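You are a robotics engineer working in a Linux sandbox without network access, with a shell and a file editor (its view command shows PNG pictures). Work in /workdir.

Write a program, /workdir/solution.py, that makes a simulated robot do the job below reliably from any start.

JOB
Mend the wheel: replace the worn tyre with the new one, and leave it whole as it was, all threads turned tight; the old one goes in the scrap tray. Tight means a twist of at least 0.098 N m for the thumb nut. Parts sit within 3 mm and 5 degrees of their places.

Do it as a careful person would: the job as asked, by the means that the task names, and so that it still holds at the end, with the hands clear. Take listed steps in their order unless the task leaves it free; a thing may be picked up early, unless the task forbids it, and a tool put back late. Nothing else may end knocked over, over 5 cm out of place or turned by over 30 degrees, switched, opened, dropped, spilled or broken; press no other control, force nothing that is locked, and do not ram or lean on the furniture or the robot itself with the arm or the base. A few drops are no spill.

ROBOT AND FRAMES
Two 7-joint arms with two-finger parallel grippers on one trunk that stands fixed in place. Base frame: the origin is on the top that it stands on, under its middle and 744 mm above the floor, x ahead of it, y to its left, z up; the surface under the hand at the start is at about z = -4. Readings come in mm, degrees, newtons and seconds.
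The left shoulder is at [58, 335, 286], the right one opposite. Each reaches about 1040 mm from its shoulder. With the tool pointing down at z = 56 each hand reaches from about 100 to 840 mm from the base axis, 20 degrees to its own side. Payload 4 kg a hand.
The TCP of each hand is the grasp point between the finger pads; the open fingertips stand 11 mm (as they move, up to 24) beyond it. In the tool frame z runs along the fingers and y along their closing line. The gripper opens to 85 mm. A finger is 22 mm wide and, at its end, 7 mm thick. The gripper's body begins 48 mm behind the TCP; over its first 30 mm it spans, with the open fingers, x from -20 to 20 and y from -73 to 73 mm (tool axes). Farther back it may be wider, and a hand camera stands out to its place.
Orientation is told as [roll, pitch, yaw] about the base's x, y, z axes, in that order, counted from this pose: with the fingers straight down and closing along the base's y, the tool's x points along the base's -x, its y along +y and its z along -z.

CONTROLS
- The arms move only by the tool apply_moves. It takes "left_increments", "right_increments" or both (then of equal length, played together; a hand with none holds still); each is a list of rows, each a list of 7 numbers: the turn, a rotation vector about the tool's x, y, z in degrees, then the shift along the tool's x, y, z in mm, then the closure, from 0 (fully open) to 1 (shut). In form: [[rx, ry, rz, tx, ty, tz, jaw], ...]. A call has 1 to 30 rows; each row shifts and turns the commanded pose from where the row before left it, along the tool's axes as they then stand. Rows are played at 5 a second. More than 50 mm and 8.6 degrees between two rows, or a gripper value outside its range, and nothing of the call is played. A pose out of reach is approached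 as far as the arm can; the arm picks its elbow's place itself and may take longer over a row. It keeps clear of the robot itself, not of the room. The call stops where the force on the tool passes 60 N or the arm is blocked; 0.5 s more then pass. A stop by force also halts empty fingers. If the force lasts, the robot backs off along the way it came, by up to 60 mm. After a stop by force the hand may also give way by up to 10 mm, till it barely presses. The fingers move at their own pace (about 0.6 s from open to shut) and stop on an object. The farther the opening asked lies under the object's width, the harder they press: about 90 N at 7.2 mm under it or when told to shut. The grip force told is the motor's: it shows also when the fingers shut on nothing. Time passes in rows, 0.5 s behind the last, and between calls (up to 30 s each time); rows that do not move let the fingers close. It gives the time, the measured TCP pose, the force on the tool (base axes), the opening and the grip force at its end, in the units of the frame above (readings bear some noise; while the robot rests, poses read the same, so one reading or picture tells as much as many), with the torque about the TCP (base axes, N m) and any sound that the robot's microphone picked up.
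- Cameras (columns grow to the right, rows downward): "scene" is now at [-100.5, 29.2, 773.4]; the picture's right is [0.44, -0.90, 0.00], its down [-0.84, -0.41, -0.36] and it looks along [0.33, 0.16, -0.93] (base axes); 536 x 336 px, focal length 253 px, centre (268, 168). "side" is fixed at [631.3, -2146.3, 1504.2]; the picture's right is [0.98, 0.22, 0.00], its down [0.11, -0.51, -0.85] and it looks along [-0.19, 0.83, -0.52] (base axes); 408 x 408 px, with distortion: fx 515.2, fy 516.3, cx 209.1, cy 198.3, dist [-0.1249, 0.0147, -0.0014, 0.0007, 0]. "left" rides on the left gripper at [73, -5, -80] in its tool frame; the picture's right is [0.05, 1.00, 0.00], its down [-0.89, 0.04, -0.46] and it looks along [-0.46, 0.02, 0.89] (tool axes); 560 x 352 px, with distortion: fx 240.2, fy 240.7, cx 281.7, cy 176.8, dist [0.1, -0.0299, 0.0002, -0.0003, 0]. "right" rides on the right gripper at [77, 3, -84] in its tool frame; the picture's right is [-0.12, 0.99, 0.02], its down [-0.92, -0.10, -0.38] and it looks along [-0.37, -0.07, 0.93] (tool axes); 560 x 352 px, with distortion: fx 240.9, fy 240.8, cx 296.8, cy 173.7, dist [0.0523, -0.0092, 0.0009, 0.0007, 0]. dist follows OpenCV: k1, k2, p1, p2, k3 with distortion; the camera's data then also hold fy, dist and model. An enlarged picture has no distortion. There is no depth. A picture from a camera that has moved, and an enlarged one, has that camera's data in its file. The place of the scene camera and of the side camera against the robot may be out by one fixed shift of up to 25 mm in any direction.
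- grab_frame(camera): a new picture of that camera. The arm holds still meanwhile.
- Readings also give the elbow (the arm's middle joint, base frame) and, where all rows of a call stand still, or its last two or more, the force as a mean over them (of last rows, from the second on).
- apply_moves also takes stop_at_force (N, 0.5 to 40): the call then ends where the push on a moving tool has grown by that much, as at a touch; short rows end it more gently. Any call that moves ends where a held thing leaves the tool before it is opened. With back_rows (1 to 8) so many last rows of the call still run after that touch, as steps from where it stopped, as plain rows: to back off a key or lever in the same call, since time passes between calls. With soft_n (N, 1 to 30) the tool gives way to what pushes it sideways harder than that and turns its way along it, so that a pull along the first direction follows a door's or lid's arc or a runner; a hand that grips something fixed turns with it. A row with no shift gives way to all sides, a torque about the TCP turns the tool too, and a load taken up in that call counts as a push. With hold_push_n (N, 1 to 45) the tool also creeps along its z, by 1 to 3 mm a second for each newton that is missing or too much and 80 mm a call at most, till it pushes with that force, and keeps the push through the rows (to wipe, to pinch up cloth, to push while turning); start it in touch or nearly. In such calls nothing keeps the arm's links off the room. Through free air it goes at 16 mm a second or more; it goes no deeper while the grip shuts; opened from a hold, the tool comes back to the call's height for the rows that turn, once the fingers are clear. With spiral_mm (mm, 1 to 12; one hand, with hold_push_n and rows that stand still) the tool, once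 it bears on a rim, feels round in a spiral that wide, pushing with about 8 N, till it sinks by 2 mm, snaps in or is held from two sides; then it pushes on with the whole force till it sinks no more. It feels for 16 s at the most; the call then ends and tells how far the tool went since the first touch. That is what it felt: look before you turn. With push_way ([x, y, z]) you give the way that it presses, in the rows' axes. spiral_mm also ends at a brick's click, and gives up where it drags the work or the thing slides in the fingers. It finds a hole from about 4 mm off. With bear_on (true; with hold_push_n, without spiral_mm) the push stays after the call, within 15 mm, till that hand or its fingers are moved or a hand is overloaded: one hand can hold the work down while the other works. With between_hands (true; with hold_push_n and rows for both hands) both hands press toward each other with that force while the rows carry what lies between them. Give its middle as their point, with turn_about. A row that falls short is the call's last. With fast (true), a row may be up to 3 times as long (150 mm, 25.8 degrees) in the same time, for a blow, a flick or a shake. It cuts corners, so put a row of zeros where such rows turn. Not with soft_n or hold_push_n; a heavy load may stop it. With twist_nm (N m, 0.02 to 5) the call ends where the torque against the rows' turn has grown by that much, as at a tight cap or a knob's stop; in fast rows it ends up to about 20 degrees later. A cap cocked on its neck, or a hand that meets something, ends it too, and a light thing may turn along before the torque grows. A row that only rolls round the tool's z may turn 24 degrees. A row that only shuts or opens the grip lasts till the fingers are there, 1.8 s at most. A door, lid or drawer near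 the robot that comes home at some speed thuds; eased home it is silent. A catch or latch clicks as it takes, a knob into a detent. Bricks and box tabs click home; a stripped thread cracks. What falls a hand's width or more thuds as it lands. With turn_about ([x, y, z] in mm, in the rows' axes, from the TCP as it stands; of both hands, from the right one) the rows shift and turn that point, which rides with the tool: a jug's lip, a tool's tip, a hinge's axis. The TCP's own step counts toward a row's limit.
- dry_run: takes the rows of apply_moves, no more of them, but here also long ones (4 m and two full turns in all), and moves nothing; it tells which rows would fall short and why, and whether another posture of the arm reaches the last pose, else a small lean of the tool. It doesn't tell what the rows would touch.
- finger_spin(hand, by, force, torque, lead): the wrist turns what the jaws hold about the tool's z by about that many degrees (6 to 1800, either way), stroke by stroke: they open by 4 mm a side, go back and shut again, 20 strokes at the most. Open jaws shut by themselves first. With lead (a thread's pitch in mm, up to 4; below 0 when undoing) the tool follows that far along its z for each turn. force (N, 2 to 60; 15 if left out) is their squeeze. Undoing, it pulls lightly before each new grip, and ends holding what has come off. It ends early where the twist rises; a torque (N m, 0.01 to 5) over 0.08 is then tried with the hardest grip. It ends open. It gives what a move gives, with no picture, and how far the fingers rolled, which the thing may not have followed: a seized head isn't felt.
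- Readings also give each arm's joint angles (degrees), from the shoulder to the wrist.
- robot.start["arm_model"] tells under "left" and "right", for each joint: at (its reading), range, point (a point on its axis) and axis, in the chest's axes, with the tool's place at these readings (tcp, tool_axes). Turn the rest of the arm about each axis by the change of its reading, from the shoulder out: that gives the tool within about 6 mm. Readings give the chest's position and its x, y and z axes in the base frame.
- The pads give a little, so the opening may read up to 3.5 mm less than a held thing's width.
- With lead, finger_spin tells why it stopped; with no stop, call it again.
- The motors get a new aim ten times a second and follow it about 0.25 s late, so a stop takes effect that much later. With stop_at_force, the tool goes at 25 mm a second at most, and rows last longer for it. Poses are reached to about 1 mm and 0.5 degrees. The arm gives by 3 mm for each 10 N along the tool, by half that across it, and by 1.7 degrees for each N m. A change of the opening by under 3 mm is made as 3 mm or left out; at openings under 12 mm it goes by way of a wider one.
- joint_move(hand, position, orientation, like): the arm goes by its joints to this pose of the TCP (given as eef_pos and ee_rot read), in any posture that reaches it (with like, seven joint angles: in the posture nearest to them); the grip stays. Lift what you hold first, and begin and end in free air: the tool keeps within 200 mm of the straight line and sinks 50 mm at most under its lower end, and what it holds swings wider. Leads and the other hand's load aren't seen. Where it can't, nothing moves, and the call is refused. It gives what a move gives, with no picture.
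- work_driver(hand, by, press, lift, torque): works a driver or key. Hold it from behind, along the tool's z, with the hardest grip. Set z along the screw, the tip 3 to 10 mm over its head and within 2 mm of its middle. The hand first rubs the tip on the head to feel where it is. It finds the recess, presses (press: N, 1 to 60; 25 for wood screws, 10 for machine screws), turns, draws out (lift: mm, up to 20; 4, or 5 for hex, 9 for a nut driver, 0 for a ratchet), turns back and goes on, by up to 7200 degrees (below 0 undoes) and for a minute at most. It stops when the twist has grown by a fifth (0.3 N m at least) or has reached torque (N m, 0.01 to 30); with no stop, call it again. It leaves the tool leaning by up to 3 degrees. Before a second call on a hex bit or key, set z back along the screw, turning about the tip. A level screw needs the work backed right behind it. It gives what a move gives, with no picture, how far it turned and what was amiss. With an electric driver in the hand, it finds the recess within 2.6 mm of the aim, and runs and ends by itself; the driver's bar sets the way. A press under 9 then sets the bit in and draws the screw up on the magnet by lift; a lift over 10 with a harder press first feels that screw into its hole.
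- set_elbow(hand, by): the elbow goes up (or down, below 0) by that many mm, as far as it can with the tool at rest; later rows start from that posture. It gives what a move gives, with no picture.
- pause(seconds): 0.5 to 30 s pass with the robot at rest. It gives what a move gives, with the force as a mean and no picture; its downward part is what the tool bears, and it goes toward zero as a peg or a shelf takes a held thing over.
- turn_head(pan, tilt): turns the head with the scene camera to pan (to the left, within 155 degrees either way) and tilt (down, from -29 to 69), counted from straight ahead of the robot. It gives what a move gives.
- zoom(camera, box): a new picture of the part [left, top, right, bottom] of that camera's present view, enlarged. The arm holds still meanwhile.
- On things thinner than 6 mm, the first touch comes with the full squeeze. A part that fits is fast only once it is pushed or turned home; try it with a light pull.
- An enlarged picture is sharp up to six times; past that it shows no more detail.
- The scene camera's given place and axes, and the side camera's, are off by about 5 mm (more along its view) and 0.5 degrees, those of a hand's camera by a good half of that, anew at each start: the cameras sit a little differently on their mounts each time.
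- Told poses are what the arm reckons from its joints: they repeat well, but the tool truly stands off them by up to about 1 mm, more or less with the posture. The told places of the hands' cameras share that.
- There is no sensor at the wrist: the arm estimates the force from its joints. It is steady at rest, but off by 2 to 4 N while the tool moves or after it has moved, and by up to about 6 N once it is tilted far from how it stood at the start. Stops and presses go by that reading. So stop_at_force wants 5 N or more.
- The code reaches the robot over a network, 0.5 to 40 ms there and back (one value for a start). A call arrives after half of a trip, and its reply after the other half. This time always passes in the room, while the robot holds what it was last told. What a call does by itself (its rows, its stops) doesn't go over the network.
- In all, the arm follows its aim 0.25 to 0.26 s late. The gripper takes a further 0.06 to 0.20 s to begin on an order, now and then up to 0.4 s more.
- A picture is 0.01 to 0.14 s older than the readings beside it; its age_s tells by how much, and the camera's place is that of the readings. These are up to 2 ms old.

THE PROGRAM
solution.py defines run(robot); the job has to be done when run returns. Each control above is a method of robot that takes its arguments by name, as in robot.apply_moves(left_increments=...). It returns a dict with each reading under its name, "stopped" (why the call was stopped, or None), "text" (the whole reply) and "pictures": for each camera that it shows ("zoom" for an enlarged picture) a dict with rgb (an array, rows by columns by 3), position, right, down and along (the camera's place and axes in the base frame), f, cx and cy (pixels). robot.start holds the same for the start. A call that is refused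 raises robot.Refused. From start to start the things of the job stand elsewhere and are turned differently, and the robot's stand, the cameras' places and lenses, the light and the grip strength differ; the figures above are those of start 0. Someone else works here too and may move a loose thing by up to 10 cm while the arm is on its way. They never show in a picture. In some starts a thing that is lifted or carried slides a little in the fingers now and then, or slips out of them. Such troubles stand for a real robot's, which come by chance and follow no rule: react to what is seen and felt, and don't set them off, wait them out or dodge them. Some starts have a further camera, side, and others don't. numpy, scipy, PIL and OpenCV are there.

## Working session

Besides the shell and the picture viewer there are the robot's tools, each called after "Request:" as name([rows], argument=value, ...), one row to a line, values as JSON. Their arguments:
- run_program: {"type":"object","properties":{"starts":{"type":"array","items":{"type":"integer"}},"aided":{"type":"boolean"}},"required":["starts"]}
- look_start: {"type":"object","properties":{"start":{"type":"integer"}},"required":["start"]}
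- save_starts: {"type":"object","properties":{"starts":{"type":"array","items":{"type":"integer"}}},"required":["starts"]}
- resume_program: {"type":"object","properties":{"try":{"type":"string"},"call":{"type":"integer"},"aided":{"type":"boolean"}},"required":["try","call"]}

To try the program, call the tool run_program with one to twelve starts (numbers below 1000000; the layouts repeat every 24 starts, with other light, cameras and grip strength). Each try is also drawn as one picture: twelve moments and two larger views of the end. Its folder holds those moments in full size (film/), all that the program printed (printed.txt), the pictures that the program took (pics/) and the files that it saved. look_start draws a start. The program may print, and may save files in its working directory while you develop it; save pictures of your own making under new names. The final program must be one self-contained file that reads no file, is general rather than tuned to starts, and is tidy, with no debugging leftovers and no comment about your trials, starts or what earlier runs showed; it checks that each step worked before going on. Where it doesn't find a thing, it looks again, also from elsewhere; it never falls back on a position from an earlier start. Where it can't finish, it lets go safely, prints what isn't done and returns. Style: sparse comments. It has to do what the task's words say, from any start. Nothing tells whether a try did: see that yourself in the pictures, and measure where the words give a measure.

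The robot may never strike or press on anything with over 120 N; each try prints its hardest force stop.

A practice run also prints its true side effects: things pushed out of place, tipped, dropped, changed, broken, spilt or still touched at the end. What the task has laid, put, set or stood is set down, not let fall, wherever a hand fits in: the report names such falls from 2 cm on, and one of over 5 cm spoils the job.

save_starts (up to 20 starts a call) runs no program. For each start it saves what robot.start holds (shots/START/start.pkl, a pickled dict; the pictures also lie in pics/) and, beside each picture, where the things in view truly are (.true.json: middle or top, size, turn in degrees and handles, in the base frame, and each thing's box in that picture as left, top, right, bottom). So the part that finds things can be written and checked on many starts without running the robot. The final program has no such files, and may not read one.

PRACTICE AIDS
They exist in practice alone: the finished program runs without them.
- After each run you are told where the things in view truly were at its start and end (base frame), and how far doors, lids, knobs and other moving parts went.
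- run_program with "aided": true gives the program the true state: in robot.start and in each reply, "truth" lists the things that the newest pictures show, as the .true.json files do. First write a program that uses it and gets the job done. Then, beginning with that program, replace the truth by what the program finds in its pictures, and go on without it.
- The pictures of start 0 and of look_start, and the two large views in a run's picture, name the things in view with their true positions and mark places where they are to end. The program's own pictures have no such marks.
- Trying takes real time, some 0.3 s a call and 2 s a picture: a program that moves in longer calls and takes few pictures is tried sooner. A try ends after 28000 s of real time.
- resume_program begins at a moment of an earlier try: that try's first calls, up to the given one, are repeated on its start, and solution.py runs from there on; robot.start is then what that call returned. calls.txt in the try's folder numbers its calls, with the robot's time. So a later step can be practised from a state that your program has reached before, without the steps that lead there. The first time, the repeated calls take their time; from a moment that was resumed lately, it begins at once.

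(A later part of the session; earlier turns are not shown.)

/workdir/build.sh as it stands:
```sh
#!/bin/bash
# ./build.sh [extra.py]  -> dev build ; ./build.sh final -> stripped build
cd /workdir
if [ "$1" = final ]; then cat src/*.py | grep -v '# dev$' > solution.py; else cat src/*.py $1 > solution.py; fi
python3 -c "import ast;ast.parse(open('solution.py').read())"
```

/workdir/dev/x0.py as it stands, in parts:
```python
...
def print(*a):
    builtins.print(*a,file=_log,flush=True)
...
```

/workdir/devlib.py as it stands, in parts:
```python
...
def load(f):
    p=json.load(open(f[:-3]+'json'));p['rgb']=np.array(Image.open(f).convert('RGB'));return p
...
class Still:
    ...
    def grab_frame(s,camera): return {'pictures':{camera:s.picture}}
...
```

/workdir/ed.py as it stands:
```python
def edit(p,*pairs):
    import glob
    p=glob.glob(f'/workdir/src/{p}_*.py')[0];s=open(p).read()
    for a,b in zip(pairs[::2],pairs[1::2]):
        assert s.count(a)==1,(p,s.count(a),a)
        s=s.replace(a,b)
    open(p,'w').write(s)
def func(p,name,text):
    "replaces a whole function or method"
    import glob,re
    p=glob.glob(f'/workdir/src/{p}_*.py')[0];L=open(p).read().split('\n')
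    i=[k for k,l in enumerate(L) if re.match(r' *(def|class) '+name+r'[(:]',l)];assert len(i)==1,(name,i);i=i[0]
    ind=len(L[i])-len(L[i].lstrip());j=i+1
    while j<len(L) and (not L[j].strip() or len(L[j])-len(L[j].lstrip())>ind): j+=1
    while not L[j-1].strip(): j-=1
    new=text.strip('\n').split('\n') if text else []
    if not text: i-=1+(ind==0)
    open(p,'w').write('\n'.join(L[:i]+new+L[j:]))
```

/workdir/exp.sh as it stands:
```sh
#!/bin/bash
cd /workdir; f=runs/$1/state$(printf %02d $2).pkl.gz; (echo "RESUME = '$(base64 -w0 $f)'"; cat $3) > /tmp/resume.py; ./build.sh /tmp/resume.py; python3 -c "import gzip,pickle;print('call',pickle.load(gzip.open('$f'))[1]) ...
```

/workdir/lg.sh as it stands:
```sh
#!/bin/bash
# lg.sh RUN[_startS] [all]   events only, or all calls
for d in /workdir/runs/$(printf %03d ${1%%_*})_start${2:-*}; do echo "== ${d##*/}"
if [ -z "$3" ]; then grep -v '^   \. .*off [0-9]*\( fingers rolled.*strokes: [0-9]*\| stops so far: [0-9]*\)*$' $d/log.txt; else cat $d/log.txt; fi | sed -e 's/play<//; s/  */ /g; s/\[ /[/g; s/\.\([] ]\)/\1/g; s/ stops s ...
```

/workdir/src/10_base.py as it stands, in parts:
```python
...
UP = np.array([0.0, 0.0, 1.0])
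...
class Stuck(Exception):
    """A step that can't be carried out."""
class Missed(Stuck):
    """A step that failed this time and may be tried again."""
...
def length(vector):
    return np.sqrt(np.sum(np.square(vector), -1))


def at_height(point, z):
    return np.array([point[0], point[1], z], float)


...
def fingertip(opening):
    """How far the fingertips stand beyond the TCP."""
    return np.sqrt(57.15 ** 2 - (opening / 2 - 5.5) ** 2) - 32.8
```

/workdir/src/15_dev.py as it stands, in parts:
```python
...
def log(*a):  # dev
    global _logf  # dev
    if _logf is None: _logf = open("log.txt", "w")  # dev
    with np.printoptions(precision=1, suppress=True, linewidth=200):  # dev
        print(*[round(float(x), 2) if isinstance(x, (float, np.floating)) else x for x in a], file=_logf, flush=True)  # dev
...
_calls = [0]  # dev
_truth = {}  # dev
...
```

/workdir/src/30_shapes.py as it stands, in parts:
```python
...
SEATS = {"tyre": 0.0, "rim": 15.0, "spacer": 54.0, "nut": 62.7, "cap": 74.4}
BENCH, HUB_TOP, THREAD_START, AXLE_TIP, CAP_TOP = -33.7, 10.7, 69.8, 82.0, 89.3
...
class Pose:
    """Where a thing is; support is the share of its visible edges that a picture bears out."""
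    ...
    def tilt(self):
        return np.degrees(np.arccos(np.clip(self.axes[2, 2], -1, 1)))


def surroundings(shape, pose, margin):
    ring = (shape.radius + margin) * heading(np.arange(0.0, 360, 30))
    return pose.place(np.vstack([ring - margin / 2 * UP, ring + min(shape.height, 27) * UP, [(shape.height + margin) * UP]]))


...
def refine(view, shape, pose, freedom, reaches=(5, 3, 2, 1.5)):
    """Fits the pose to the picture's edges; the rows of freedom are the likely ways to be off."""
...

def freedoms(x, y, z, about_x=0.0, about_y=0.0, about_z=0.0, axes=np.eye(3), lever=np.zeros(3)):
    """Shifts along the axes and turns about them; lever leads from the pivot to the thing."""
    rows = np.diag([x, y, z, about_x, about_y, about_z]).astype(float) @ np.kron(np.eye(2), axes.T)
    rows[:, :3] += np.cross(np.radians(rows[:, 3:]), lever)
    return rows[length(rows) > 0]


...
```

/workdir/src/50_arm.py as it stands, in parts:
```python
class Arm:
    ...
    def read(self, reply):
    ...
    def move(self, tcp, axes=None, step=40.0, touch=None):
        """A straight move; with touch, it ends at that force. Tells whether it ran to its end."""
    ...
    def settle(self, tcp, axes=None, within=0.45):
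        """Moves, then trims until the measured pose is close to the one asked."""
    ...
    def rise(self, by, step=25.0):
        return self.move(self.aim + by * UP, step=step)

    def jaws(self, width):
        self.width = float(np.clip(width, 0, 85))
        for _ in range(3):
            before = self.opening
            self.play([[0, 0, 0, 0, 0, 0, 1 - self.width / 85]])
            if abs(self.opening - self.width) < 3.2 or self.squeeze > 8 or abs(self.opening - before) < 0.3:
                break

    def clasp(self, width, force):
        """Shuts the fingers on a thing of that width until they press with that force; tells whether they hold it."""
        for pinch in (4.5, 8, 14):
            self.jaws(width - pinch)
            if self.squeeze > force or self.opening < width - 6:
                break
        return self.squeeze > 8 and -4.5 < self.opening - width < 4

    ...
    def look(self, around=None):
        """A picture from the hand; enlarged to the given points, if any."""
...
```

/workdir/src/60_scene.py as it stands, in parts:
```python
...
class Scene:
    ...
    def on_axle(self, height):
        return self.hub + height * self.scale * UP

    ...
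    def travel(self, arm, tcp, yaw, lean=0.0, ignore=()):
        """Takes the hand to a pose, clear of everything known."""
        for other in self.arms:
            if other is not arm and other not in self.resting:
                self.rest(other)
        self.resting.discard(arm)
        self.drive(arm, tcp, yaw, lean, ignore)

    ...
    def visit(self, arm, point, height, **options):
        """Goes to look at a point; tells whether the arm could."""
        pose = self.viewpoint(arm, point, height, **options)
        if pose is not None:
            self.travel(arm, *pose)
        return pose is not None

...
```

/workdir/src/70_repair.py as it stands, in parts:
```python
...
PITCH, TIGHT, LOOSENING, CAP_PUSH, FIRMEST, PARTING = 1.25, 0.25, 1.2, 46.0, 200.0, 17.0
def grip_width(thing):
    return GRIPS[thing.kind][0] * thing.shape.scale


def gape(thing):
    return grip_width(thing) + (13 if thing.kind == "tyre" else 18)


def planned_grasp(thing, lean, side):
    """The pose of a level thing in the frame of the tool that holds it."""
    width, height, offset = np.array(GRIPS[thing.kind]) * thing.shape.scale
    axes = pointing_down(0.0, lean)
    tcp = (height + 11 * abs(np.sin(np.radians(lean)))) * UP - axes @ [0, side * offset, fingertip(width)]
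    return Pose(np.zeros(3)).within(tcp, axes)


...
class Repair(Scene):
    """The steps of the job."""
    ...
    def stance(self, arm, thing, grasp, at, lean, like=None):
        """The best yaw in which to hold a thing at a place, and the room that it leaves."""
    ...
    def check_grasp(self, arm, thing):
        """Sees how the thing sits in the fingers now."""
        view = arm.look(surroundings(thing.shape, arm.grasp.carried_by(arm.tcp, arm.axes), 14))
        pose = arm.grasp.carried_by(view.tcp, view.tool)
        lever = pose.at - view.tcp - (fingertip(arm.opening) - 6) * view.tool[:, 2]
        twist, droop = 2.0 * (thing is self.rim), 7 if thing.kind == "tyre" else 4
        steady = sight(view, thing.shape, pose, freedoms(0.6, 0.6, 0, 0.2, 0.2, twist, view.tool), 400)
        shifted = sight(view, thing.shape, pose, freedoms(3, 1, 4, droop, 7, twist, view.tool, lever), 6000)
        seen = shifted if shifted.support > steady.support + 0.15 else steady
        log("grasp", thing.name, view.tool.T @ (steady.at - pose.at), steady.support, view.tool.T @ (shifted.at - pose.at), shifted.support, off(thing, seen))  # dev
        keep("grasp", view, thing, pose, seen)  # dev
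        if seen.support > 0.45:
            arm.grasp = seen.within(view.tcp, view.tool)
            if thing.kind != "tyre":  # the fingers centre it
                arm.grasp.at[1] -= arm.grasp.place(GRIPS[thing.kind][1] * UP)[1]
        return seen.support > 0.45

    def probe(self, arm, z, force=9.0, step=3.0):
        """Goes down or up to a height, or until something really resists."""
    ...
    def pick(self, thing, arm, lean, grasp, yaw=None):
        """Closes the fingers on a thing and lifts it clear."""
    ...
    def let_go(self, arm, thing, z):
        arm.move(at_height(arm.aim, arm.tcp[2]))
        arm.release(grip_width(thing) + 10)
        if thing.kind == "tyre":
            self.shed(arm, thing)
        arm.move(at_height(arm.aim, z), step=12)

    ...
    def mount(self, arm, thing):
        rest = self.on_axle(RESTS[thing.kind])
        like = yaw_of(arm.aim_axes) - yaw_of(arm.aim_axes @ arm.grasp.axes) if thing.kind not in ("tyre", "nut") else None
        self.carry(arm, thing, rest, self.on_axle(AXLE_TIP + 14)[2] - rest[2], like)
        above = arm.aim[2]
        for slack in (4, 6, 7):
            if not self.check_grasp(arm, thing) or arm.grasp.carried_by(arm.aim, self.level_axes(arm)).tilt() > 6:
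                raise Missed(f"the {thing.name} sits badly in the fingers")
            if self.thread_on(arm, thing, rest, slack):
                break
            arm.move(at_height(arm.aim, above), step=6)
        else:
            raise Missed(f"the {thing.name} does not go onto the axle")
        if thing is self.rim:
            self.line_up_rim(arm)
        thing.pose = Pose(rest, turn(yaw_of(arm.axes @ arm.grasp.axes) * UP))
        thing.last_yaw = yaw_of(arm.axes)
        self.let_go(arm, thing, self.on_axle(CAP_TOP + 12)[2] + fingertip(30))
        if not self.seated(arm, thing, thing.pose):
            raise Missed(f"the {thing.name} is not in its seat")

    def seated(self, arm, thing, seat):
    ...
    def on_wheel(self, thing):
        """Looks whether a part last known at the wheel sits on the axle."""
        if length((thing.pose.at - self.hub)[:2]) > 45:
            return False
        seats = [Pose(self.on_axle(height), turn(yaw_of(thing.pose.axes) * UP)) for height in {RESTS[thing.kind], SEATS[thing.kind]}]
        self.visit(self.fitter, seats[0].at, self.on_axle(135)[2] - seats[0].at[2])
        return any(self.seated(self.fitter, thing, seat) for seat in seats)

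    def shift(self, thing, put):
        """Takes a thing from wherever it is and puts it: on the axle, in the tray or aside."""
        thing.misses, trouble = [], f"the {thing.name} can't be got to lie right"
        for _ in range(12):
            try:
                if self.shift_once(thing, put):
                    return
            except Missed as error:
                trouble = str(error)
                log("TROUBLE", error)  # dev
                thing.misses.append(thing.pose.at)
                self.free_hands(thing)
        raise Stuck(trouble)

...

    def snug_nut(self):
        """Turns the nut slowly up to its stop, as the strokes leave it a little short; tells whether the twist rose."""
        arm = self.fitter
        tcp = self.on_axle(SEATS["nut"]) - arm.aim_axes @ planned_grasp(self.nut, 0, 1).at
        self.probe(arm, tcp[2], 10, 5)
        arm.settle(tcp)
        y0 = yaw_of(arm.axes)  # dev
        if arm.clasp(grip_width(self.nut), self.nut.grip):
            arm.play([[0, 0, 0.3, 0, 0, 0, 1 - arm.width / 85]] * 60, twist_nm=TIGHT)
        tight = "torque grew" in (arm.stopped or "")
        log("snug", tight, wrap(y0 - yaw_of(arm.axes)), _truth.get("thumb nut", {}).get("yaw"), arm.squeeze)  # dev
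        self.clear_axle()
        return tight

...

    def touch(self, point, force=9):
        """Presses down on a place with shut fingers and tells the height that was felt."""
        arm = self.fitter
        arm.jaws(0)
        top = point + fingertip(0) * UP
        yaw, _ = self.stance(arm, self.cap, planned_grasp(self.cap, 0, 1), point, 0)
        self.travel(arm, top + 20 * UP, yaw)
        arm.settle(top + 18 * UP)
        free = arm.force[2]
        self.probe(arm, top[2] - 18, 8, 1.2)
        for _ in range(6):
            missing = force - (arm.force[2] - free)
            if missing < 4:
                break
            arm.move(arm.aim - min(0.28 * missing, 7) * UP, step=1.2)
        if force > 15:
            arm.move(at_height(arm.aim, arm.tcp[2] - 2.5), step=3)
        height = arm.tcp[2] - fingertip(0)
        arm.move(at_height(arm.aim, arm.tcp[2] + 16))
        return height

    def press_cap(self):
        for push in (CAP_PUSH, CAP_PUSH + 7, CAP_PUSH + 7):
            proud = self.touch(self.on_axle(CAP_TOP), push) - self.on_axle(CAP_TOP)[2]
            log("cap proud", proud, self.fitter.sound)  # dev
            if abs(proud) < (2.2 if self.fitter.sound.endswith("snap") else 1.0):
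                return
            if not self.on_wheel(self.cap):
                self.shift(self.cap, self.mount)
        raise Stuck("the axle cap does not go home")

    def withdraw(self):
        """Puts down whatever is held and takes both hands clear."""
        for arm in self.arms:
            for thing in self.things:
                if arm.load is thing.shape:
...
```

```bash
cd /workdir && grep -H '^cap proud' runs/*/log.txt | grep -v 'snap$' | cut -c6-80; grep -h '^cap proud' runs/*/log.txt | wc -l; echo; grep -h 'heard: snap' runs/0[45]*/log.txt | sed -e 's/  */ /g' | grep -o 'play<[a-z_<]*\|F \[[^]]*\]' | paste - - | sed 's/play<//; s/F \[ */[/' | awk '{print $1,$NF}' | tr -d ']' | sort -k2 -n | awk '{printf "%s:%s ", substr($1,6,6),$2}'; echo; echo; W=250 ./lg.sh 58 6000 all | grep -B6 -A3 'heard: pop' | tail -12; W=250 ./lg.sh 59 6003 all | tail -22; python3 -c "
import pickle,glob
d=pickle.load(open(sorted(glob.glob('runs/059_start6003/d*'))[0],'rb'));print(d['truth']['axle cap'])"
```

```text
017_start13/log.txt:cap proud 0.1
017_start2/log.txt:cap proud 0.0
018_start11/log.txt:cap proud -0.1
018_start12/log.txt:cap proud 0.1
018_start3/log.txt:cap proud 1.0
018_start4/log.txt:cap proud 0.2
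018_start6/log.txt:cap proud 1.2
018_start6/log.txt:cap proud 1.2
018_start7/log.txt:cap proud 0.0
018_start8/log.txt:cap proud -0.1
058_start6003/log.txt:cap proud -0.23 pop
94

releas:-1.2 touch_:-0.2 thread: touch: touch: touch_: touch_: releas:1.1 thread:11.2 thread:12.2 thread:12.3 thread:12.5 thread:13.1 thread:13.1 thread:14.4 thread:14.5 thread:14.6 thread:15.2 thread:15.6 thread:15.6 thread:15.7 thread:16.5 thread:16.8 thread:16.9 thread:16.9 thread:16.9 thread:17.5 thread:17.5 thread:17.6 touch:17.7 thread:18.1 thread:21.8 touch_:22.6 touch:22.7 touch:23.3 touch:23.7 touch:24.1 touch:24.4 touch:24.5 touch:25.6 touch_:27.3 touch:28.1 touch_:29.7 touch_:30.7 touch:32.6 touch_:32.6 touch:32.9 touch:33.3 touch:33.4 touch:33.5 touch:33.8 touch:34.4 touch:35.2 touch:36.1 touch_:36.3 touch:36.5 touch_:36.5 touch:37.7 touch:38.6 touch:38.8 touch:39.4 touch_:40.4 touch:43.2 

spot new tyre [67.9 520.7 -4.4] 0.99 -
--
  60 r 100.5 move [120.7 185.1 144.6] 113 F [0.1 0.4 1.7] op 36.8 0.2
  62 r 101.2 move<pick [120.8 184.9 145.1] 112 F [0.1 0.3 1.9] op 36.8 0.1
  63 r 102.8 move<probe [120.7 184.3 123.8] 112 F [0.9 2.2 3 ] op 36.8 0.1
  64 r 103.5 move<settle [120.7 184.2 124.9] 113 F [1.2 1.4 2.2] op 36.8 0.1
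  65 r 104.4 jaws<clasp [120.8 184.3 125 ] 113 F [1.3 1.6 2.4] op 18.3 39.7
  66 r 105.1 jaws<clasp [120.9 184.3 125 ] 113 F [1.3 1.5 2.4] op 18.3 82.0
  67 r 108.4 move<draw_off [121 184 149.1] 113 F [-0.4 1.1 2.7] op 18.3 82.6 heard: pop
route right [121 184 149 113 0] [155 65 149 98 0] [155 65 52 98 0]
  72 r 112.2 move [155 65.2 149.5] 98 F [-1.3 1.3 2 ] op 18.3 82.7
  73 r 113.5 move [155.8 64.8 52.3] 98 F [-0.4 1.4 2.7] op 18.3 83.1
  496 r 1069.4 move [418.6 -460.2 149.4] 160 F [1.8 0.7 1.5] op 36.9 0.1, the hardest at 60 N
  497 r 1074.3 move [117.9 190.2 150.1] 145 F [0.3 -0.3 0.5] op 36.9 0.0, the hardest at 60 N
  499 r 1075.2 move<pick [117.2 190.9 150.2] 145 F [0.5 -0.4 0.1] op 36.9 0.0, the hardest at 60 N
  500 r 1077.4 move<probe [117 191.5 128.3] 145 F [1.5 0.6 3.1] op 36.9 0.1, the hardest at 60 N
  501 r 1078.2 move<settle [117.1 191.4 128.2] 145 F [1.5 0.5 3.1] op 36.9 0.0, the hardest at 60 N
  502 r 1078.9 settle<pick [117.9 192.2 128.1] 145 F [1.1 0.1 3.2] op 36.9 0.1, the hardest at 60 N
  503 r 1079.6 settle<pick [118.7 191.3 128.2] 145 F [0.7 0.3 3.1] op 36.9 0.1, the hardest at 60 N
  504 r 1080.6 jaws<clasp [118.5 191.2 128.4] 145 F [0.8 -0.1 2.8] op 18.9 26.4, the hardest at 60 N
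  505 r 1081.5 jaws<clasp [118.5 191.2 128.3] 145 F [0.8 -0.1 2.8] op 18.3 57.4, the hardest at 60 N
  506 r 1082.2 jaws<clasp [118.5 191.2 128.3] 145 F [0.8 -0.1 2.8] op 18.3 56.5, the hardest at 60 N
  507 r 1083.0 move<rise [118.6 191.4 130.1] 145 F [0.7 0.3 2.3] op 18.3 56.6, the hardest at 60 N
  508 r 1083.7 move<rise [118.6 191.6 132.7] 145 F [0.8 0.3 1.2] op 18.3 56.6, the hardest at 60 N
  509 r 1084.5 move<rise [118.9 191.7 134.7] 145 F [0.5 1 0.4] op 18.3 56.5, the hardest at 60 N
  510 r 1085.2 move<rise [118.7 191.7 136.7] 145 F [1.3 0.3 0.6] op 18.3 56.8, the hardest at 60 N
  511 r 1085.9 move<rise [118.5 191.8 138.8] 145 F [1.2 1 0.7] op 18.3 56.9, the hardest at 60 N
  512 r 1086.7 move<rise [118.7 191.4 141.3] 145 F [1.5 0.8 0.6] op 18.3 57.0, the hardest at 60 N
  513 r 1087.4 move<let_go [118.8 191.5 141 ] 145 F [1.6 0.8 0.5] op 18.3 56.8, the hardest at 60 N
  514 r 1088.5 jaws<release [118.8 191.5 141 ] 145 F [1.6 0.8 0.6] op 29.1 0.1, the hardest at 60 N
  515 r 1089.7 move<let_go [118.4 191.7 170.6] 145 F [1.7 -1.1 2 ] op 29.1 0.1, the hardest at 60 N
route right [456 -404 171 162 0] [417 -460 344 160 0]
  516 r 1094.5 move [459.4 -402.7 169.8] 162 F [0.8 -0.6 0.3] op 29.1 0.0, the hardest at 60 N
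  517 r 1096.2 move [419.3 -458.9 343.6] 160 F [1.5 -0.1 0.8] op 29.1 0.0, the hardest at 60 NTraceback (most recent call last):
  File "<string>", line 3, in <module>
    d=pickle.load(open(sorted(glob.glob('runs/059_start6003/d*'))[0],'rb'));print(d['truth']['axle cap'])
                       ~~~~~~~~~~~~~~~~~~~~~~~~~~~~~~~~~~~~~~~~~~^^^
IndexError: list index out of range
```

```bash
cd /workdir && W=250 ./lg.sh 58 6000 all | grep -m1 -B9 -A4 'heard: pop'; grep -c 'heard: pop' runs/0[345]*/log.txt | grep -v ':[01]$'; grep -oh 'heard: .*' runs/0[345]*/log.txt | cut -c1-60 | sort | uniq -c;  for s in 6005 5039; do W=170 ./lg.sh 58 $s all | sed -n '/^mount axle cap/,/cap proud/p' | grep 'touch\|probe\|mount\|proud'; done
```

```text
  39 r 70.1 jaws<touch [121.7 181.3 158.8] 165 F [0 1.5 2.4] op 0.0 58.6
route right [122 181 159 165 0] [121 185 159 150 0] [121 185 153 150 0]
  40 r 71.0 move [120.5 184.9 158.7] 150 F [0.4 1.2 2.4] op 0.0 58.7
  41 r 71.8 move [121.4 184.4 152.7] 150 F [0.5 1.5 2.5] op 0.0 58.4
  42 r 72.5 move<settle [121.4 184.9 151.4] 150 F [0 1.1 3.1] op 0.0 59.1
  43 r 76.6 move<probe [121.7 185 135.8] 150 F [-0.7 3.1 3.9] op 0.0 72.8 @18: TOUCH
  44 r 78.2 move<probe [121.8 185.1 135.8] 150 F [-0.4 3.2 3.5] op 0.0 72.2 @6: TOUCH
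  45 r 79.4 move<touch [121.7 185 135.7] 150 F [0.4 3.4 6.2] op 0.0 72.7
  46 r 80.3 move<touch [121.7 185.2 135.7] 150 F [0.3 2.4 9.7] op 0.0 72.3
  47 r 81.0 move<touch [120.8 184.8 151.3] 150 F [0.5 1.1 2.6] op 0.0 58.7 heard: pop
adjust [3.2 -0.2 -2.4 -0 -0 0 121.2 185 27.4] 943 0.21 111.62
head error [3.3 -1.9 -0.6] 0.88
spot new tyre [67.9 520.7 -4.4] 0.99 -
spot scrap tray [216 -162.1 -4.4] 0.97 -
runs/042_start2016/log.txt:2
runs/058_start6000/log.txt:2
     79 heard: pop
      1 heard: pop stopped in row 6 (right hand): TOUCH
     75 heard: snap
      1 heard: thud
      1 heard: thud stopped in row 5 (left hand): the held thing lef
      1 heard: thud stopped in row 7 (left hand): the held thing lef
mount axle cap [0.4 -0.2 -2.1]
  497 l 1050.2 jaws<touch [271.2 -307.3 146.5] 155 F [-1 -0.4 -0.1] op 0.0 44.4
  501 l 1056.7 move<probe [272.3 -308.4 137 ] 155 F [-1.2 0.4 2.7] op 0.0 46.4 @19: TOUCH
  502 l 1058.8 move<probe [272.3 -308.3 137 ] 155 F [-1.5 0.4 2.8] op 0.0 46.8 @7: TOUCH
  503 l 1060.5 move<touch [272.3 -308.4 136.8] 155 F [-2 3 10.6] op 0.0 46.9
  504 l 1062.2 move<touch [272.3 -308.4 136.6] 155 F [-2.2 5.4 19.4] op 0.0 47.0
  505 l 1063.9 move<touch [272.2 -308.4 136.6] 155 F [-3.5 9.4 28.3] op 0.0 47.2
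  506 l 1065.4 move<touch [272.1 -308.6 136.1] 155 F [-4.7 10.8 34.1] op 0.0 47.4
  507 l 1066.7 move<touch [271.9 -308.6 135.5] 155 F [-5.3 12.7 38.6] op 0.0 47.2 heard: snap
  508 l 1067.6 move<touch [271.9 -308.8 135.4] 155 F [-6 14.7 42.2] op 0.0 46.8
  509 l 1070.2 move<touch [272.2 -308.1 135.8] 155 F [-0.5 0.3 6.7] op 0.0 46.9
  510 l 1070.9 move<touch [271.9 -307.5 150 ] 155 F [-1.4 1.3 -0.8] op 0.0 44.3
cap proud -0.04 snap
mount axle cap [-0.7 0.1 -2.6]
  504 r 1074.2 jaws<touch [191.2 223 143.5] 170 F [0.4 0.6 -0.3] op 0.0 26.6
  507 r 1077.1 settle<touch [191.1 222.7 150.6] 170 F [0.5 0.6 0 ] op 0.0 27.0
  508 r 1077.8 settle<touch [192.9 222.3 151.8] 170 F [-0.2 0.3 -0.3] op 0.0 27.6
  509 r 1078.5 settle<touch [191.1 222.8 150.9] 170 F [0 0.1 0.1] op 0.0 27.6
  510 r 1079.2 settle<touch [191 222.9 151 ] 170 F [0 0.1 0.2] op 0.0 27.5
  511 r 1083.6 move<probe [191.3 223 134.1] 170 F [-0.6 -0.7 1.7] op 0.0 23.5 @19: TOUCH
  512 r 1085.3 move<probe [191.4 223.1 134.1] 170 F [-0.5 -0.3 1.8] op 0.0 24.1 @6: TOUCH
  513 r 1087.0 move<touch [191.4 223.2 134 ] 170 F [-1.3 -4.2 12.5] op 0.0 24.3
  514 r 1088.7 move<touch [191.4 223.3 133.8] 170 F [-2.3 -8.4 23.7] op 0.0 24.2
  515 r 1090.4 move<touch [191.4 223.3 133.7] 170 F [-3.2 -12.1 33.4] op 0.0 23.6
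  516 r 1091.5 move<touch [191.4 223.3 133.7] 170 F [-3.8 -14 38.2] op 0.0 23.9
  517 r 1092.4 move<touch [191.4 223.3 133.6] 170 F [-4 -16.1 43.1] op 0.0 23.5
  518 r 1094.5 move<touch [191.4 223.3 134.1] 170 F [-0.8 -1.9 6.3] op 0.0 23.9
  519 r 1095.3 move<touch [191 222.5 149.5] 170 F [0.2 0.2 -0.6] op 0.0 27.2
cap proud 1.0 snap
```

```bash
cd /workdir && cat > dev/x.py <<'E'

Repair.__init__ = lambda self, robot: None
def _steps(self):
    def tell(tag):
        arm = self.fitter
        self.robot.grab_frame(camera="scene"); arm.look(surroundings(self.cap.shape, self.cap.pose, 15))
        t = _truth.get("axle cap")
        print(tag, arm.tcp.round(1), arm.force, arm.sound, (arm.stopped or "")[:60], t and (t["centre"], t.get("tilt"), t["call"] - _calls[0]), flush=True)
    def press():
        arm = self.fitter
        for a in self.arms:
            a.read(self.robot.start); a.aim, a.aim_axes = a.tcp, a.axes
        arm.width, arm.sound = 0, ""
        print(self.hub, self.on_axle(CAP_TOP))
        tell("begin"); print(_truth.get("axle cap"))
        for k in range(16):
            arm.move(arm.aim - 1.0 * UP, step=1)
            tell(k)
            if arm.stopped or arm.sound: break
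        arm.move(at_height(arm.aim, arm.tcp[2] + 16)); tell("up")
    return [("press", press)] * 13
Repair.steps = _steps
E
./exp.sh 058_start6003 12 dev/x.py
```

```text
call 494
```

Request:
resume_program(try="058_start6003", call=501, aided=true)

```text
start 6003: the program ran to its end; ended at 1069 s after 55 calls; force stops 0; side effects: none; picture: runs/060_start6003/film.png
truly, at the start (base frame, mm): new tyre middle [161.0, -18.0, 11.0], turned -60.0 degrees; outer rim middle [118.0, 191.0, 60.0], turned 94.0 degrees; reflector ring middle [118.0, 191.0, 65.0], turned 94.0 degrees; thumb nut middle [118.0, 191.0, 97.0], turned -176.0 degrees; axle cap middle [118.0, 191.0, 109.0], turned 94.0 degrees; worn tyre middle [118.0, 191.0, 44.0], turned 94.0 degrees
truly, at the end (base frame, mm): new tyre middle [118.0, 191.0, 44.0], turned -60.0 degrees; outer rim middle [118.0, 191.0, 60.0], turned 34.0 degrees; reflector ring middle [118.0, 191.0, 65.0], turned 35.0 degrees; flanged bush middle [118.0, 191.0, 75.0], turned 34.0 degrees; axle spacer middle [118.0, 192.0, 86.0], turned 94.0 degrees; thumb nut middle [118.0, 191.0, 96.0], turned -71.0 degrees; axle cap middle [118.0, 191.0, 109.0], turned 91.0 degrees; worn tyre middle [110.0, 577.0, 15.0], turned 107.0 degrees; scrap tray middle [111.0, 574.0, 11.0], turned 89.0 degrees
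[118.46050126 191.13900527  30.88974822] [118.46050126 191.13900527 115.94826529]
begin [119.1 191.5 141.1] [ 1.9 -2.5 12.7]   ([118.0, 192.0, 110.0], 0, 0)
{'name': 'axle cap', 'centre': [118.0, 192.0, 110.0], 'size': [19.0, 19.0, 14.0], 'yaw': 91.0, 'tilt': 0, 'foot_top_z': [103.0, 117.0], 'call': 496}
0 [119.2 191.5 141.1] [ 1.9 -3.2 14.3]   ([118.0, 192.0, 110.0], 0, 0)
1 [119.2 191.5 141. ] [ 1.8 -3.7 16.1]   ([118.0, 192.0, 110.0], 0, 0)
2 [119.2 191.6 141. ] [ 1.7 -4.4 17.8]   ([118.0, 192.0, 110.0], 1, 0)
3 [119.2 191.6 141. ] [ 1.6 -5.1 19.6]   ([118.0, 192.0, 110.0], 1, 0)
4 [119.3 191.6 140.9] [ 1.4 -5.7 21.3]   ([118.0, 192.0, 110.0], 1, 0)
5 [119.3 191.6 140.9] [ 1.4 -6.4 23.1]   ([118.0, 192.0, 110.0], 1, 0)
6 [119.3 191.6 140.9] [ 1.3 -7.1 24.8]   ([118.0, 192.0, 110.0], 1, 0)
7 [119.3 191.7 140.8] [ 1.2 -7.9 26.5]   ([118.0, 192.0, 110.0], 1, 0)
8 [119.3 191.7 140.8] [ 1.1 -8.4 28.3]   ([118.0, 192.0, 110.0], 1, 0)
9 [119.3 191.7 140.7] [ 1.2 -9.  30. ]   ([118.0, 192.0, 110.0], 1, 0)
10 [119.3 191.8 140.7] [ 1.2 -9.5 31.6]   ([118.0, 192.0, 110.0], 2, 0)
11 [119.3 191.9 140.4] [  1.1 -10.2  33.3]   ([118.0, 192.0, 110.0], 3, 0)
12 [119.3 191.9 140.4] [  1.1 -10.   33.3]   ([118.0, 192.0, 110.0], 3, 0)
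13 [119.4 192.  140.3] [  1.2 -10.7  34.9]   ([118.0, 192.0, 110.0], 4, 0)
14 [119.4 192.2 140.1] [  0.7 -11.2  36.6]   ([118.0, 192.0, 110.0], 5, 0)
15 [118.8 191.8 139.6] [  0.1 -13.1  38.7] snap  ([118.0, 192.0, 109.0], 4, 0)
up [118.7 191.4 148.4] [1.4 0.8 1.1] snap  ([118.0, 191.0, 109.0], 0, 0)
The wheel is mended and the worn tyre is in the scrap tray.
```

```bash
cd /workdir && W=200 ./lg.sh 42 2016 all | grep -m1 -B3 -A1 'heard: pop'; sed -n '/def snug_nut/,/def withdraw/p' src/70_repair.py | grep -n 'dev$'; python3 - <<'E'
from ed import *
edit(30,'''def freedoms(''','''def ranged(view, shape, pose):
    """The pose at the distance that a near thing's size tells, if that clearly differs."""
    ray = (pose.at - view.eye) / length(pose.at - view.eye)
    ways = np.vstack([freedoms(1, 1, 0, 0.5, 0.5), [*(8 * ray), 0, 0, 0]])
    seen = max((refine(view, shape, Pose(pose.at + shift * ray, pose.axes), ways, (3, 2, 1.5, 1.5)) for shift in (-4, 0, 4)),
               key=lambda guess: guess.support)
    seen.at = seen.at - 0.5 * ray
    return seen if abs(seen.at[2] - pose.at[2]) > 1.6 and seen.support > 0.7 else pose


def freedoms(''')
edit(70,'''        seen = shifted if shifted.support > steady.support + 0.15 else steady
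''','''        seen = shifted if shifted.support > steady.support + 0.15 else steady
        if thing in (self.cap, self.nut) and seen.tilt() < 10:
            seen = ranged(view, thing.shape, seen)
''',
'''            raise Missed(f"the {thing.name} is not in its seat")
''','''            thing.fallen = True
            raise Missed(f"the {thing.name} is not in its seat")
''',
'for _ in range(12):\n            try:','for _ in range(16):\n            try:',
'''        tcp = self.on_axle(SEATS["nut"]) - arm.aim_axes @ planned_grasp(self.nut, 0, 1).at
        self.probe(arm, tcp[2], 10, 5)
        arm.settle(tcp)
''','',
'''        if arm.clasp(grip_width(self.nut), self.nut.grip):
''','''        if self.clasp_seated(self.nut):
''',
'''    def snug_nut(self):
''','''    def clasp_seated(self, thing):
        """Lowers the open fingers over a part in its seat and closes them on it."""
        arm = self.fitter
        tcp = self.on_axle(SEATS[thing.kind]) - arm.aim_axes @ planned_grasp(thing, 0, 1).at
        self.probe(arm, tcp[2], 10, 5)
        arm.settle(tcp)
        return arm.clasp(grip_width(thing), thing.grip)

    def snug_nut(self):
''')
func(70,'touch','''
    def touch(self, point, force=9):
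        """Presses straight down on a place with shut fingers and tells the height that was felt."""
        arm = self.fitter
        arm.jaws(0)
        top = point + fingertip(0) * UP
        yaw, _ = self.stance(arm, self.cap, planned_grasp(self.cap, 0, 1), point, 0)
        self.travel(arm, top + 20 * UP, yaw)
        arm.settle(top + 18 * UP)
        free, above = arm.force, arm.aim
        self.probe(arm, top[2] - 18, 8, 1.2)
        for _ in range(12):
            missing = force - (arm.force - free)[2]
            if missing < 4:
                break
            relief = 0.18 * at_height(arm.force - free, 0) * (force > 15)
            arm.move(arm.aim + relief - min(0.28 * missing, 4) * UP, step=1.2)
        if force > 15:
            arm.move(at_height(above, arm.tcp[2] - 2.5), step=3)
        height = arm.tcp[2] - fingertip(0)
        arm.move(at_height(arm.aim, arm.tcp[2] + 16))
        return height

    def cap_holds(self):
        """Tries the cap with a light pull."""
        arm = self.fitter
        arm.jaws(gape(self.cap))
        held, seat = self.clasp_seated(self.cap), arm.tcp[2]
        arm.rise(4, 1)
        held = held and arm.tcp[2] < seat + 1.5
        log("pull", arm.tcp[2] - seat, arm.force)  # dev
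        arm.rise(-4, 1)
        self.let_go(arm, self.cap, seat + 25)
        return held
''')
func(70,'press_cap','''
    def press_cap(self):
        for push in (CAP_PUSH, CAP_PUSH + 4, CAP_PUSH + 7, CAP_PUSH + 7):
            proud = self.touch(self.on_axle(CAP_TOP), push) - self.on_axle(CAP_TOP)[2]
            log("cap proud", proud, self.fitter.sound)  # dev
            if abs(proud) < 2.2 and (self.fitter.sound.endswith("snap") or self.cap_holds()):
                return
            if not self.on_wheel(self.cap):
                self.shift(self.cap, self.mount)
        raise Stuck("the axle cap does not go home")
''')
E
sed -n '/def snug_nut/,/def tighten_nut/p' src/70_repair.py
cat > dev/x.py <<'E'

Repair.__init__ = lambda self, robot: None
_old = Repair.press_cap
def _p(self):
    print("before", self.cap_holds()); _old(self); print("after", self.cap_holds())
Repair.press_cap = _p
E
./exp.sh 058_start6003 12 dev/x.py
```

```text
  42 r 75.8 move [121.3 184.2 152.5] -180 F [0.1 0.4 -1 ] op 0.0 64.4
  43 r 76.5 move<settle [120.6 184 151.4] -180 F [-1 0.1 1.1] op 0.0 64.1
  44 r 80.7 move<probe [121 184.2 135.6] -180 F [1.8 0.7 1.4] op 0.0 64.3 @18: TOUCH
  45 r 82.3 move<probe [121 184.5 135.6] -180 F [-0.1 0.6 1.5] op 0.0 79.1 heard: pop @6: TOUCH
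  46 r 83.5 move<touch_cap [121 184.6 135.5] -180 F [-0.1 -0.1 4.6] op 0.0 78.8
7:        y0 = yaw_of(arm.axes)  # dev
11:        log("snug", tight, wrap(y0 - yaw_of(arm.axes)), _truth.get("thumb nut", {}).get("yaw"), arm.squeeze)  # dev
54:            log("cap proud", proud, self.fitter.sound)  # dev
    def snug_nut(self):
        """Turns the nut slowly up to its stop, as the strokes leave it a little short; tells whether the twist rose."""
        arm = self.fitter
        y0 = yaw_of(arm.axes)  # dev
        if self.clasp_seated(self.nut):
            arm.play([[0, 0, 0.3, 0, 0, 0, 1 - arm.width / 85]] * 60, twist_nm=TIGHT)
        tight = "torque grew" in (arm.stopped or "")
        log("snug", tight, wrap(y0 - yaw_of(arm.axes)), _truth.get("thumb nut", {}).get("yaw"), arm.squeeze)  # dev
        self.clear_axle()
        return tight

    def tighten_nut(self):
call 494
```

Request:
resume_program(try="058_start6003", call=494, aided=true)

```text
start 6003: the program ran to its end; ended at 1092 s after 41 calls; force stops 0; side effects: none; picture: runs/061_start6003/film.png
truly, at the start (base frame, mm): new tyre middle [161.0, -18.0, 11.0], turned -60.0 degrees; outer rim middle [118.0, 191.0, 60.0], turned 94.0 degrees; reflector ring middle [118.0, 191.0, 65.0], turned 94.0 degrees; thumb nut middle [118.0, 191.0, 97.0], turned -176.0 degrees; axle cap middle [118.0, 191.0, 109.0], turned 94.0 degrees; worn tyre middle [118.0, 191.0, 44.0], turned 94.0 degrees
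truly, at the end (base frame, mm): new tyre middle [118.0, 191.0, 44.0], turned -60.0 degrees; outer rim middle [118.0, 191.0, 60.0], turned 34.0 degrees; reflector ring middle [118.0, 191.0, 65.0], turned 35.0 degrees; flanged bush middle [118.0, 191.0, 75.0], turned 34.0 degrees; axle spacer middle [118.0, 192.0, 86.0], turned 94.0 degrees; thumb nut middle [118.0, 191.0, 96.0], turned -71.0 degrees; axle cap middle [118.0, 191.0, 109.0], turned 91.0 degrees; worn tyre middle [110.0, 577.0, 15.0], turned 107.0 degrees; scrap tray middle [111.0, 574.0, 11.0], turned 89.0 degrees
before False
after True
The wheel is mended and the worn tyre is in the scrap tray.
```

```bash
cd /workdir && W=150 ./lg.sh 61 6003 all | grep 'touch\|pull\|proud\|heard'
```

```text
pull 4.8 [1.6 -1 -0.6]
  506 r 1050.7 jaws<touch [118.6 191.1 153.1] 145 F [0.9 -0.2 0.9] op 0.0 45.9
  511 r 1059.4 move<touch [118.9 191.7 141.3] 145 F [0.3 -2.2 8.9] op 0.0 46.7
  512 r 1060.9 move<touch [118.8 191.6 141.2] 145 F [0.5 -2.7 14.7] op 0.0 47.3
  513 r 1062.3 move<touch [118.8 191.7 141 ] 145 F [-0.1 -5.1 21.8] op 0.0 46.5
  514 r 1063.6 move<touch [118.8 191.6 140.9] 145 F [-0.1 -5.1 27.8] op 0.0 46.8
  515 r 1064.9 move<touch [118.9 191.7 140.5] 145 F [-0.2 -6.7 32.9] op 0.0 47.0
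  516 r 1066.3 move<touch [119 191.6 140.3] 145 F [-0.5 -4.9 38.4] op 0.0 46.7
  517 r 1067.4 move<touch [118.8 191.1 139.6] 145 F [-0.8 -6.5 41.5] op 0.0 47.3 heard: snap
  518 r 1068.3 move<touch [118.8 191 139.5] 145 F [-0.4 -5.2 42.3] op 0.0 46.4
  519 r 1069.3 move<touch [118.6 190.7 139.5] 145 F [0.1 -3.4 43.1] op 0.0 46.4
  520 r 1071.6 move<touch [118.6 191.3 139.9] 145 F [2.3 -1.4 7.9] op 0.0 46.3
  521 r 1072.3 move<touch [117.9 191.1 155.4] 146 F [2.4 0.2 0.3] op 0.0 45.2
cap proud -0.13 snap
pull 0.0 [1.9 2.8 -7.1]
```

```bash
cd /workdir && python3 -c "
from ed import *
edit(70,'relief = 0.18 *','relief = 0.25 *')" && printf '\nRepair.__init__ = lambda self, robot: None\n' > dev/x.py && ./exp.sh 058_start5032 11 dev/x.py
```

```text
call 485
```

Request:
resume_program(try="058_start5032", call=485, aided=true)

```text
start 5032: the program ran to its end; ended at 1147 s after 46 calls; force stops 0; side effects: none; picture: runs/062_start5032/film.png
truly, at the start (base frame, mm): new tyre middle [212.0, 512.0, 4.0], turned -152.0 degrees; outer rim middle [195.0, 205.0, 53.0], turned -96.0 degrees; reflector ring middle [195.0, 205.0, 58.0], turned -96.0 degrees; flanged bush middle [195.0, 205.0, 68.0], turned -96.0 degrees; thumb nut middle [195.0, 205.0, 89.0], turned -96.0 degrees; axle cap middle [195.0, 205.0, 102.0], turned -96.0 degrees; worn tyre middle [195.0, 205.0, 36.0], turned -96.0 degrees; scrap tray top [177.0, -16.0, -5.0], turned -107.0 degrees; wheel leaflet middle [472.0, 142.0, 122.0], turned -89.0 degrees; scrap tray middle [177.0, -16.0, 4.0], turned -107.0 degrees
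truly, at the end (base frame, mm): new tyre middle [195.0, 204.0, 36.0], turned -161.0 degrees; outer rim middle [195.0, 205.0, 53.0], turned -96.0 degrees; reflector ring middle [196.0, 204.0, 58.0], turned -96.0 degrees; flanged bush middle [195.0, 205.0, 68.0], turned -96.0 degrees; thumb nut middle [195.0, 205.0, 89.0], turned 142.0 degrees; axle cap middle [195.0, 205.0, 102.0], turned -94.0 degrees; worn tyre middle [183.0, -6.0, 8.0], turned -105.0 degrees; scrap tray top [177.0, -16.0, -5.0], turned -107.0 degrees; oil can middle [554.0, -376.0, 78.0], turned -68.0 degrees
The wheel is mended and the worn tyre is in the scrap tray.
```

```bash
cd /workdir && W=150 ./lg.sh 62 5032 all | grep 'touch\|pull\|proud\|heard\|^grasp\|^mount\|TROUBLE' | head -40; W=170 ./lg.sh 58 6004 | sed -n '/STEP put the worn/,/STEP fit the new/p' | grep -v '^route' | head -50
```

```text
grasp axle cap [-0.2 -0.1 -0 ] 0.29 [-3.5 0.3 -0.1] 0.93 ERR[0.8 0.4 -2 ] tilt 0.3/0
mount axle cap [-0.2 0.2 -2.7]
  512 r 1117.2 jaws<touch [196.7 204.7 145 ] 155 F [-1 0.3 -0.7] op 0.0 48.4
  518 r 1126.7 move<touch [195.9 205 134.8] 155 F [0.1 1.1 7 ] op 0.0 54.6
  519 r 1128.0 move<touch [195.9 205.3 134.6] 155 F [-0.6 -0.9 13.4] op 0.0 55.1
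  520 r 1129.3 move<touch [196 205.5 134.3] 155 F [-1.2 -3.2 19.4] op 0.0 55.2
  521 r 1130.7 move<touch [195.6 204.7 133.3] 155 F [-0.7 -3.6 23.7] op 0.0 54.7 heard: snap
  522 r 1132.0 move<touch [195.6 204.7 133.3] 155 F [-2.3 -4.2 29.9] op 0.0 54.6
  523 r 1133.3 move<touch [195.6 204.7 133.2] 155 F [-1.9 -3.9 34.5] op 0.0 54.7
  524 r 1134.5 move<touch [195.5 204.6 133.2] 155 F [-1.5 -4.7 39 ] op 0.0 54.8
  525 r 1135.4 move<touch [195.5 204.4 133.2] 155 F [-0.5 -2.7 40.7] op 0.0 55.3
  526 r 1136.3 move<touch [195.4 204.2 133.1] 155 F [-0.2 -1.5 41.2] op 0.0 54.7
  527 r 1138.7 move<touch [195.6 204.9 133.6] 155 F [-0.1 -0.1 6.7] op 0.0 55.1
  528 r 1139.4 move<touch [195.4 204.2 147.8] 155 F [0.5 0.8 -0.8] op 0.0 48.8
cap proud 0.01 snap
STEP put the worn tyre in the scrap tray call 219 real 464
hold worn tyre left 0.0 [0 58.3 35.5] True
hub gap 3156 0.85
  231 l 536.5 move<probe [135 -75.8 104.7] 148 F [0.3 -1.3 -0.7] op 13.9 0.2 @6: the held thing left the tool; the commanded pose is now the measured one
TROUBLE the tyre slipped out of the fingers
spot scrap tray [265.7 -330.1 -4.1] 0.95 ERR[0.7 0.9 -0.4] tilt 0.0/0
fallen worn tyre [105.9 -116.7 10.4] 0.59 [105.4 -117.1 9.4] 0.44 ERR[1.2 -9.5 -19.1] tilt 28.4/30
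fallen worn tyre [110.6 -115 33.9] 0.54 [108.5 -113.9 27.3] 0.55 ERR[5.2 -6.5 -1.1] tilt 27.4/30
fallen worn tyre [96.4 -117.7 -6.4] 0.51 [97.4 -119.1 -4.1] 0.49 ERR[-6.6 -17.1 -31.2] tilt 0.0/30
spot worn tyre none
fallen worn tyre [-58.8 -144.3 38.3] 1.0 [-61 -145.5 36.4] 0.67 ERR[-170 -48.5 7.1] tilt 36.2/30
fallen worn tyre [-68.9 -138 36.8] 1.0 [-69.4 -137.7 36.4] 0.65 ERR[-178.4 -40.7 7 ] tilt 36.1/30
fallen worn tyre [-64.4 -158.1 28.3] 1.0 [-50.7 -157.4 36.5] 0.77 ERR[-159.7 -60.4 7.1] tilt 36.3/30
fallen worn tyre [105.4 -108.3 28.1] 0.79 [106 -107.3 29.8] 0.83 ERR[1.8 0.6 1.1] tilt 29.6/30
fallen worn tyre [38.7 -110.1 93.3] 1.0 [38.5 -110.5 93.5] 0.9 ERR[-70.1 -13.2 64.5] tilt 33.5/30
fallen worn tyre [106.2 -107.7 30.1] 0.83 [105.8 -107.2 30 ] 0.81 ERR[1.6 0.7 1.4] tilt 29.8/30
fallen worn tyre [104.3 -108.8 27 ] 0.81 [105.7 -107.2 30 ] 0.85 ERR[1.6 0.7 1.3] tilt 29.8/30
fallen worn tyre [107.4 -108.1 30.9] 0.71 [105.8 -107.2 30 ] 0.81 ERR[1.6 0.8 1.4] tilt 29.8/30
awkward worn tyre 16.63 left 12.0 [6.5 -58.3 34.3] [-0.4 0 -0.9] 225.0
hold worn tyre left 12.0 [6.5 -58.3 34.3] False
TROUBLE the worn tyre is no longer where it was
spot scrap tray [264.9 -329.3 -4.1] 0.96 ERR[-0.1 1.7 -0.4] tilt 0.0/0
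fallen worn tyre [104.6 -109.7 31.3] 0.78 [104.3 -110.4 28 ] 0.66 ERR[-0 -2.8 -0.5] tilt 28.0/30
fallen worn tyre [104.4 -109.8 28.8] 0.78 [104.3 -110.4 27.8] 0.68 ERR[0.1 -2.8 -0.6] tilt 27.7/30
fallen worn tyre [104.3 -109.8 30.1] 0.78 [104.3 -110.3 27.9] 0.69 ERR[0.1 -2.8 -0.5] tilt 27.8/30
fallen worn tyre [103.8 -107.9 25.9] 0.73 [104.9 -106.3 27.2] 0.54 ERR[0.9 -4.3 0.1] tilt 0.0/30
awkward worn tyre 15.46 left 12.0 [5.1 57.9 36 ] [-0.3 0 -1 ] 90.0
hold worn tyre left 12.0 [5.1 57.9 36 ] False
  304 l 622.7 call<raise_elbow<follow [232.3 -135.5 141.2] 54 F [0.8 1.7 -0.9] op 25.2 49.3 left OOR: row 1
  306 l 627.1 move [455.9 -302.7 85 ] -18 F [-0.7 -0.2 1.5] op 10.3 0.2 @4: the held thing left the tool; the commanded pose is now the measured one
TROUBLE the tyre slipped out of the fingers
spot scrap tray [269.2 -330.9 -4.1] 0.86 ERR[4.2 0.1 -0.4] tilt 0.0/0
fallen worn tyre [481.5 -243.3 -3.5] 0.76 [483.8 -244.3 -4.1] 0.97 ERR[-1.2 -0.3 -0.2] tilt 0.0/0
fallen worn tyre [481.6 -243.3 -3.5] 0.74 [483.8 -244.4 -4.1] 0.94 ERR[-1.2 -0.4 -0.2] tilt 0.0/0
hold worn tyre left -22.0 [5.9 58.3 38.5] True
spot scrap tray [265.5 -334.8 -4.1] 0.76 ERR[0.5 -3.8 -0.4] tilt 0.0/0
grasp worn tyre [0.1 0.2 -0.1] 0.47 [3.8 -0.8 -1.6] 0.86 ERR[-0.6 1.6 -0.6] tilt 0.0/0
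grasp worn tyre [-0.2 0.1 0.1] 0.93 [-0 -0.1 0 ] 0.91 ERR[-0.7 0.9 -1 ] tilt 0.0/0
  342 l 670.0 move<probe [212 -320.4 38.2] -101 F [0.8 1.2 2 ] op 24.8 48.3 @9: TOUCH
set down worn tyre [-0.7 -0.4 -0.2] True
STEP fit the new tyre call 350 real 617
```

```bash
cd /workdir && cat > dev/x.py <<'E'

Repair.__init__ = lambda self, robot: None
def _steps(self):
    def pull():
        arm = self.fitter
        print("sound so far", arm.sound); arm.sound = ""
        def off(arm, thing):
            print("clasped", arm.tcp.round(1), arm.force, arm.sound)
            for k in range(12):
                arm.sound = ""
                arm.rise(2, 2)
                print("pull", arm.tcp.round(1), arm.force, arm.sound, flush=True)
        self.draw_off = off
        self.visit(arm, self.on_axle(30), 150); arm.look()
        print({k: (t["centre"][2], t.get("foot_top_z"), t.get("tilt")) for k, t in _truth.items()})
        self.pick(self.cap, arm, 0.0, planned_grasp(self.cap, 0, 1))
    return [("pull", pull)] * 2
Repair.steps = _steps
E
./exp.sh 058_start6000 1 dev/x.py
```

```text
call 57
```

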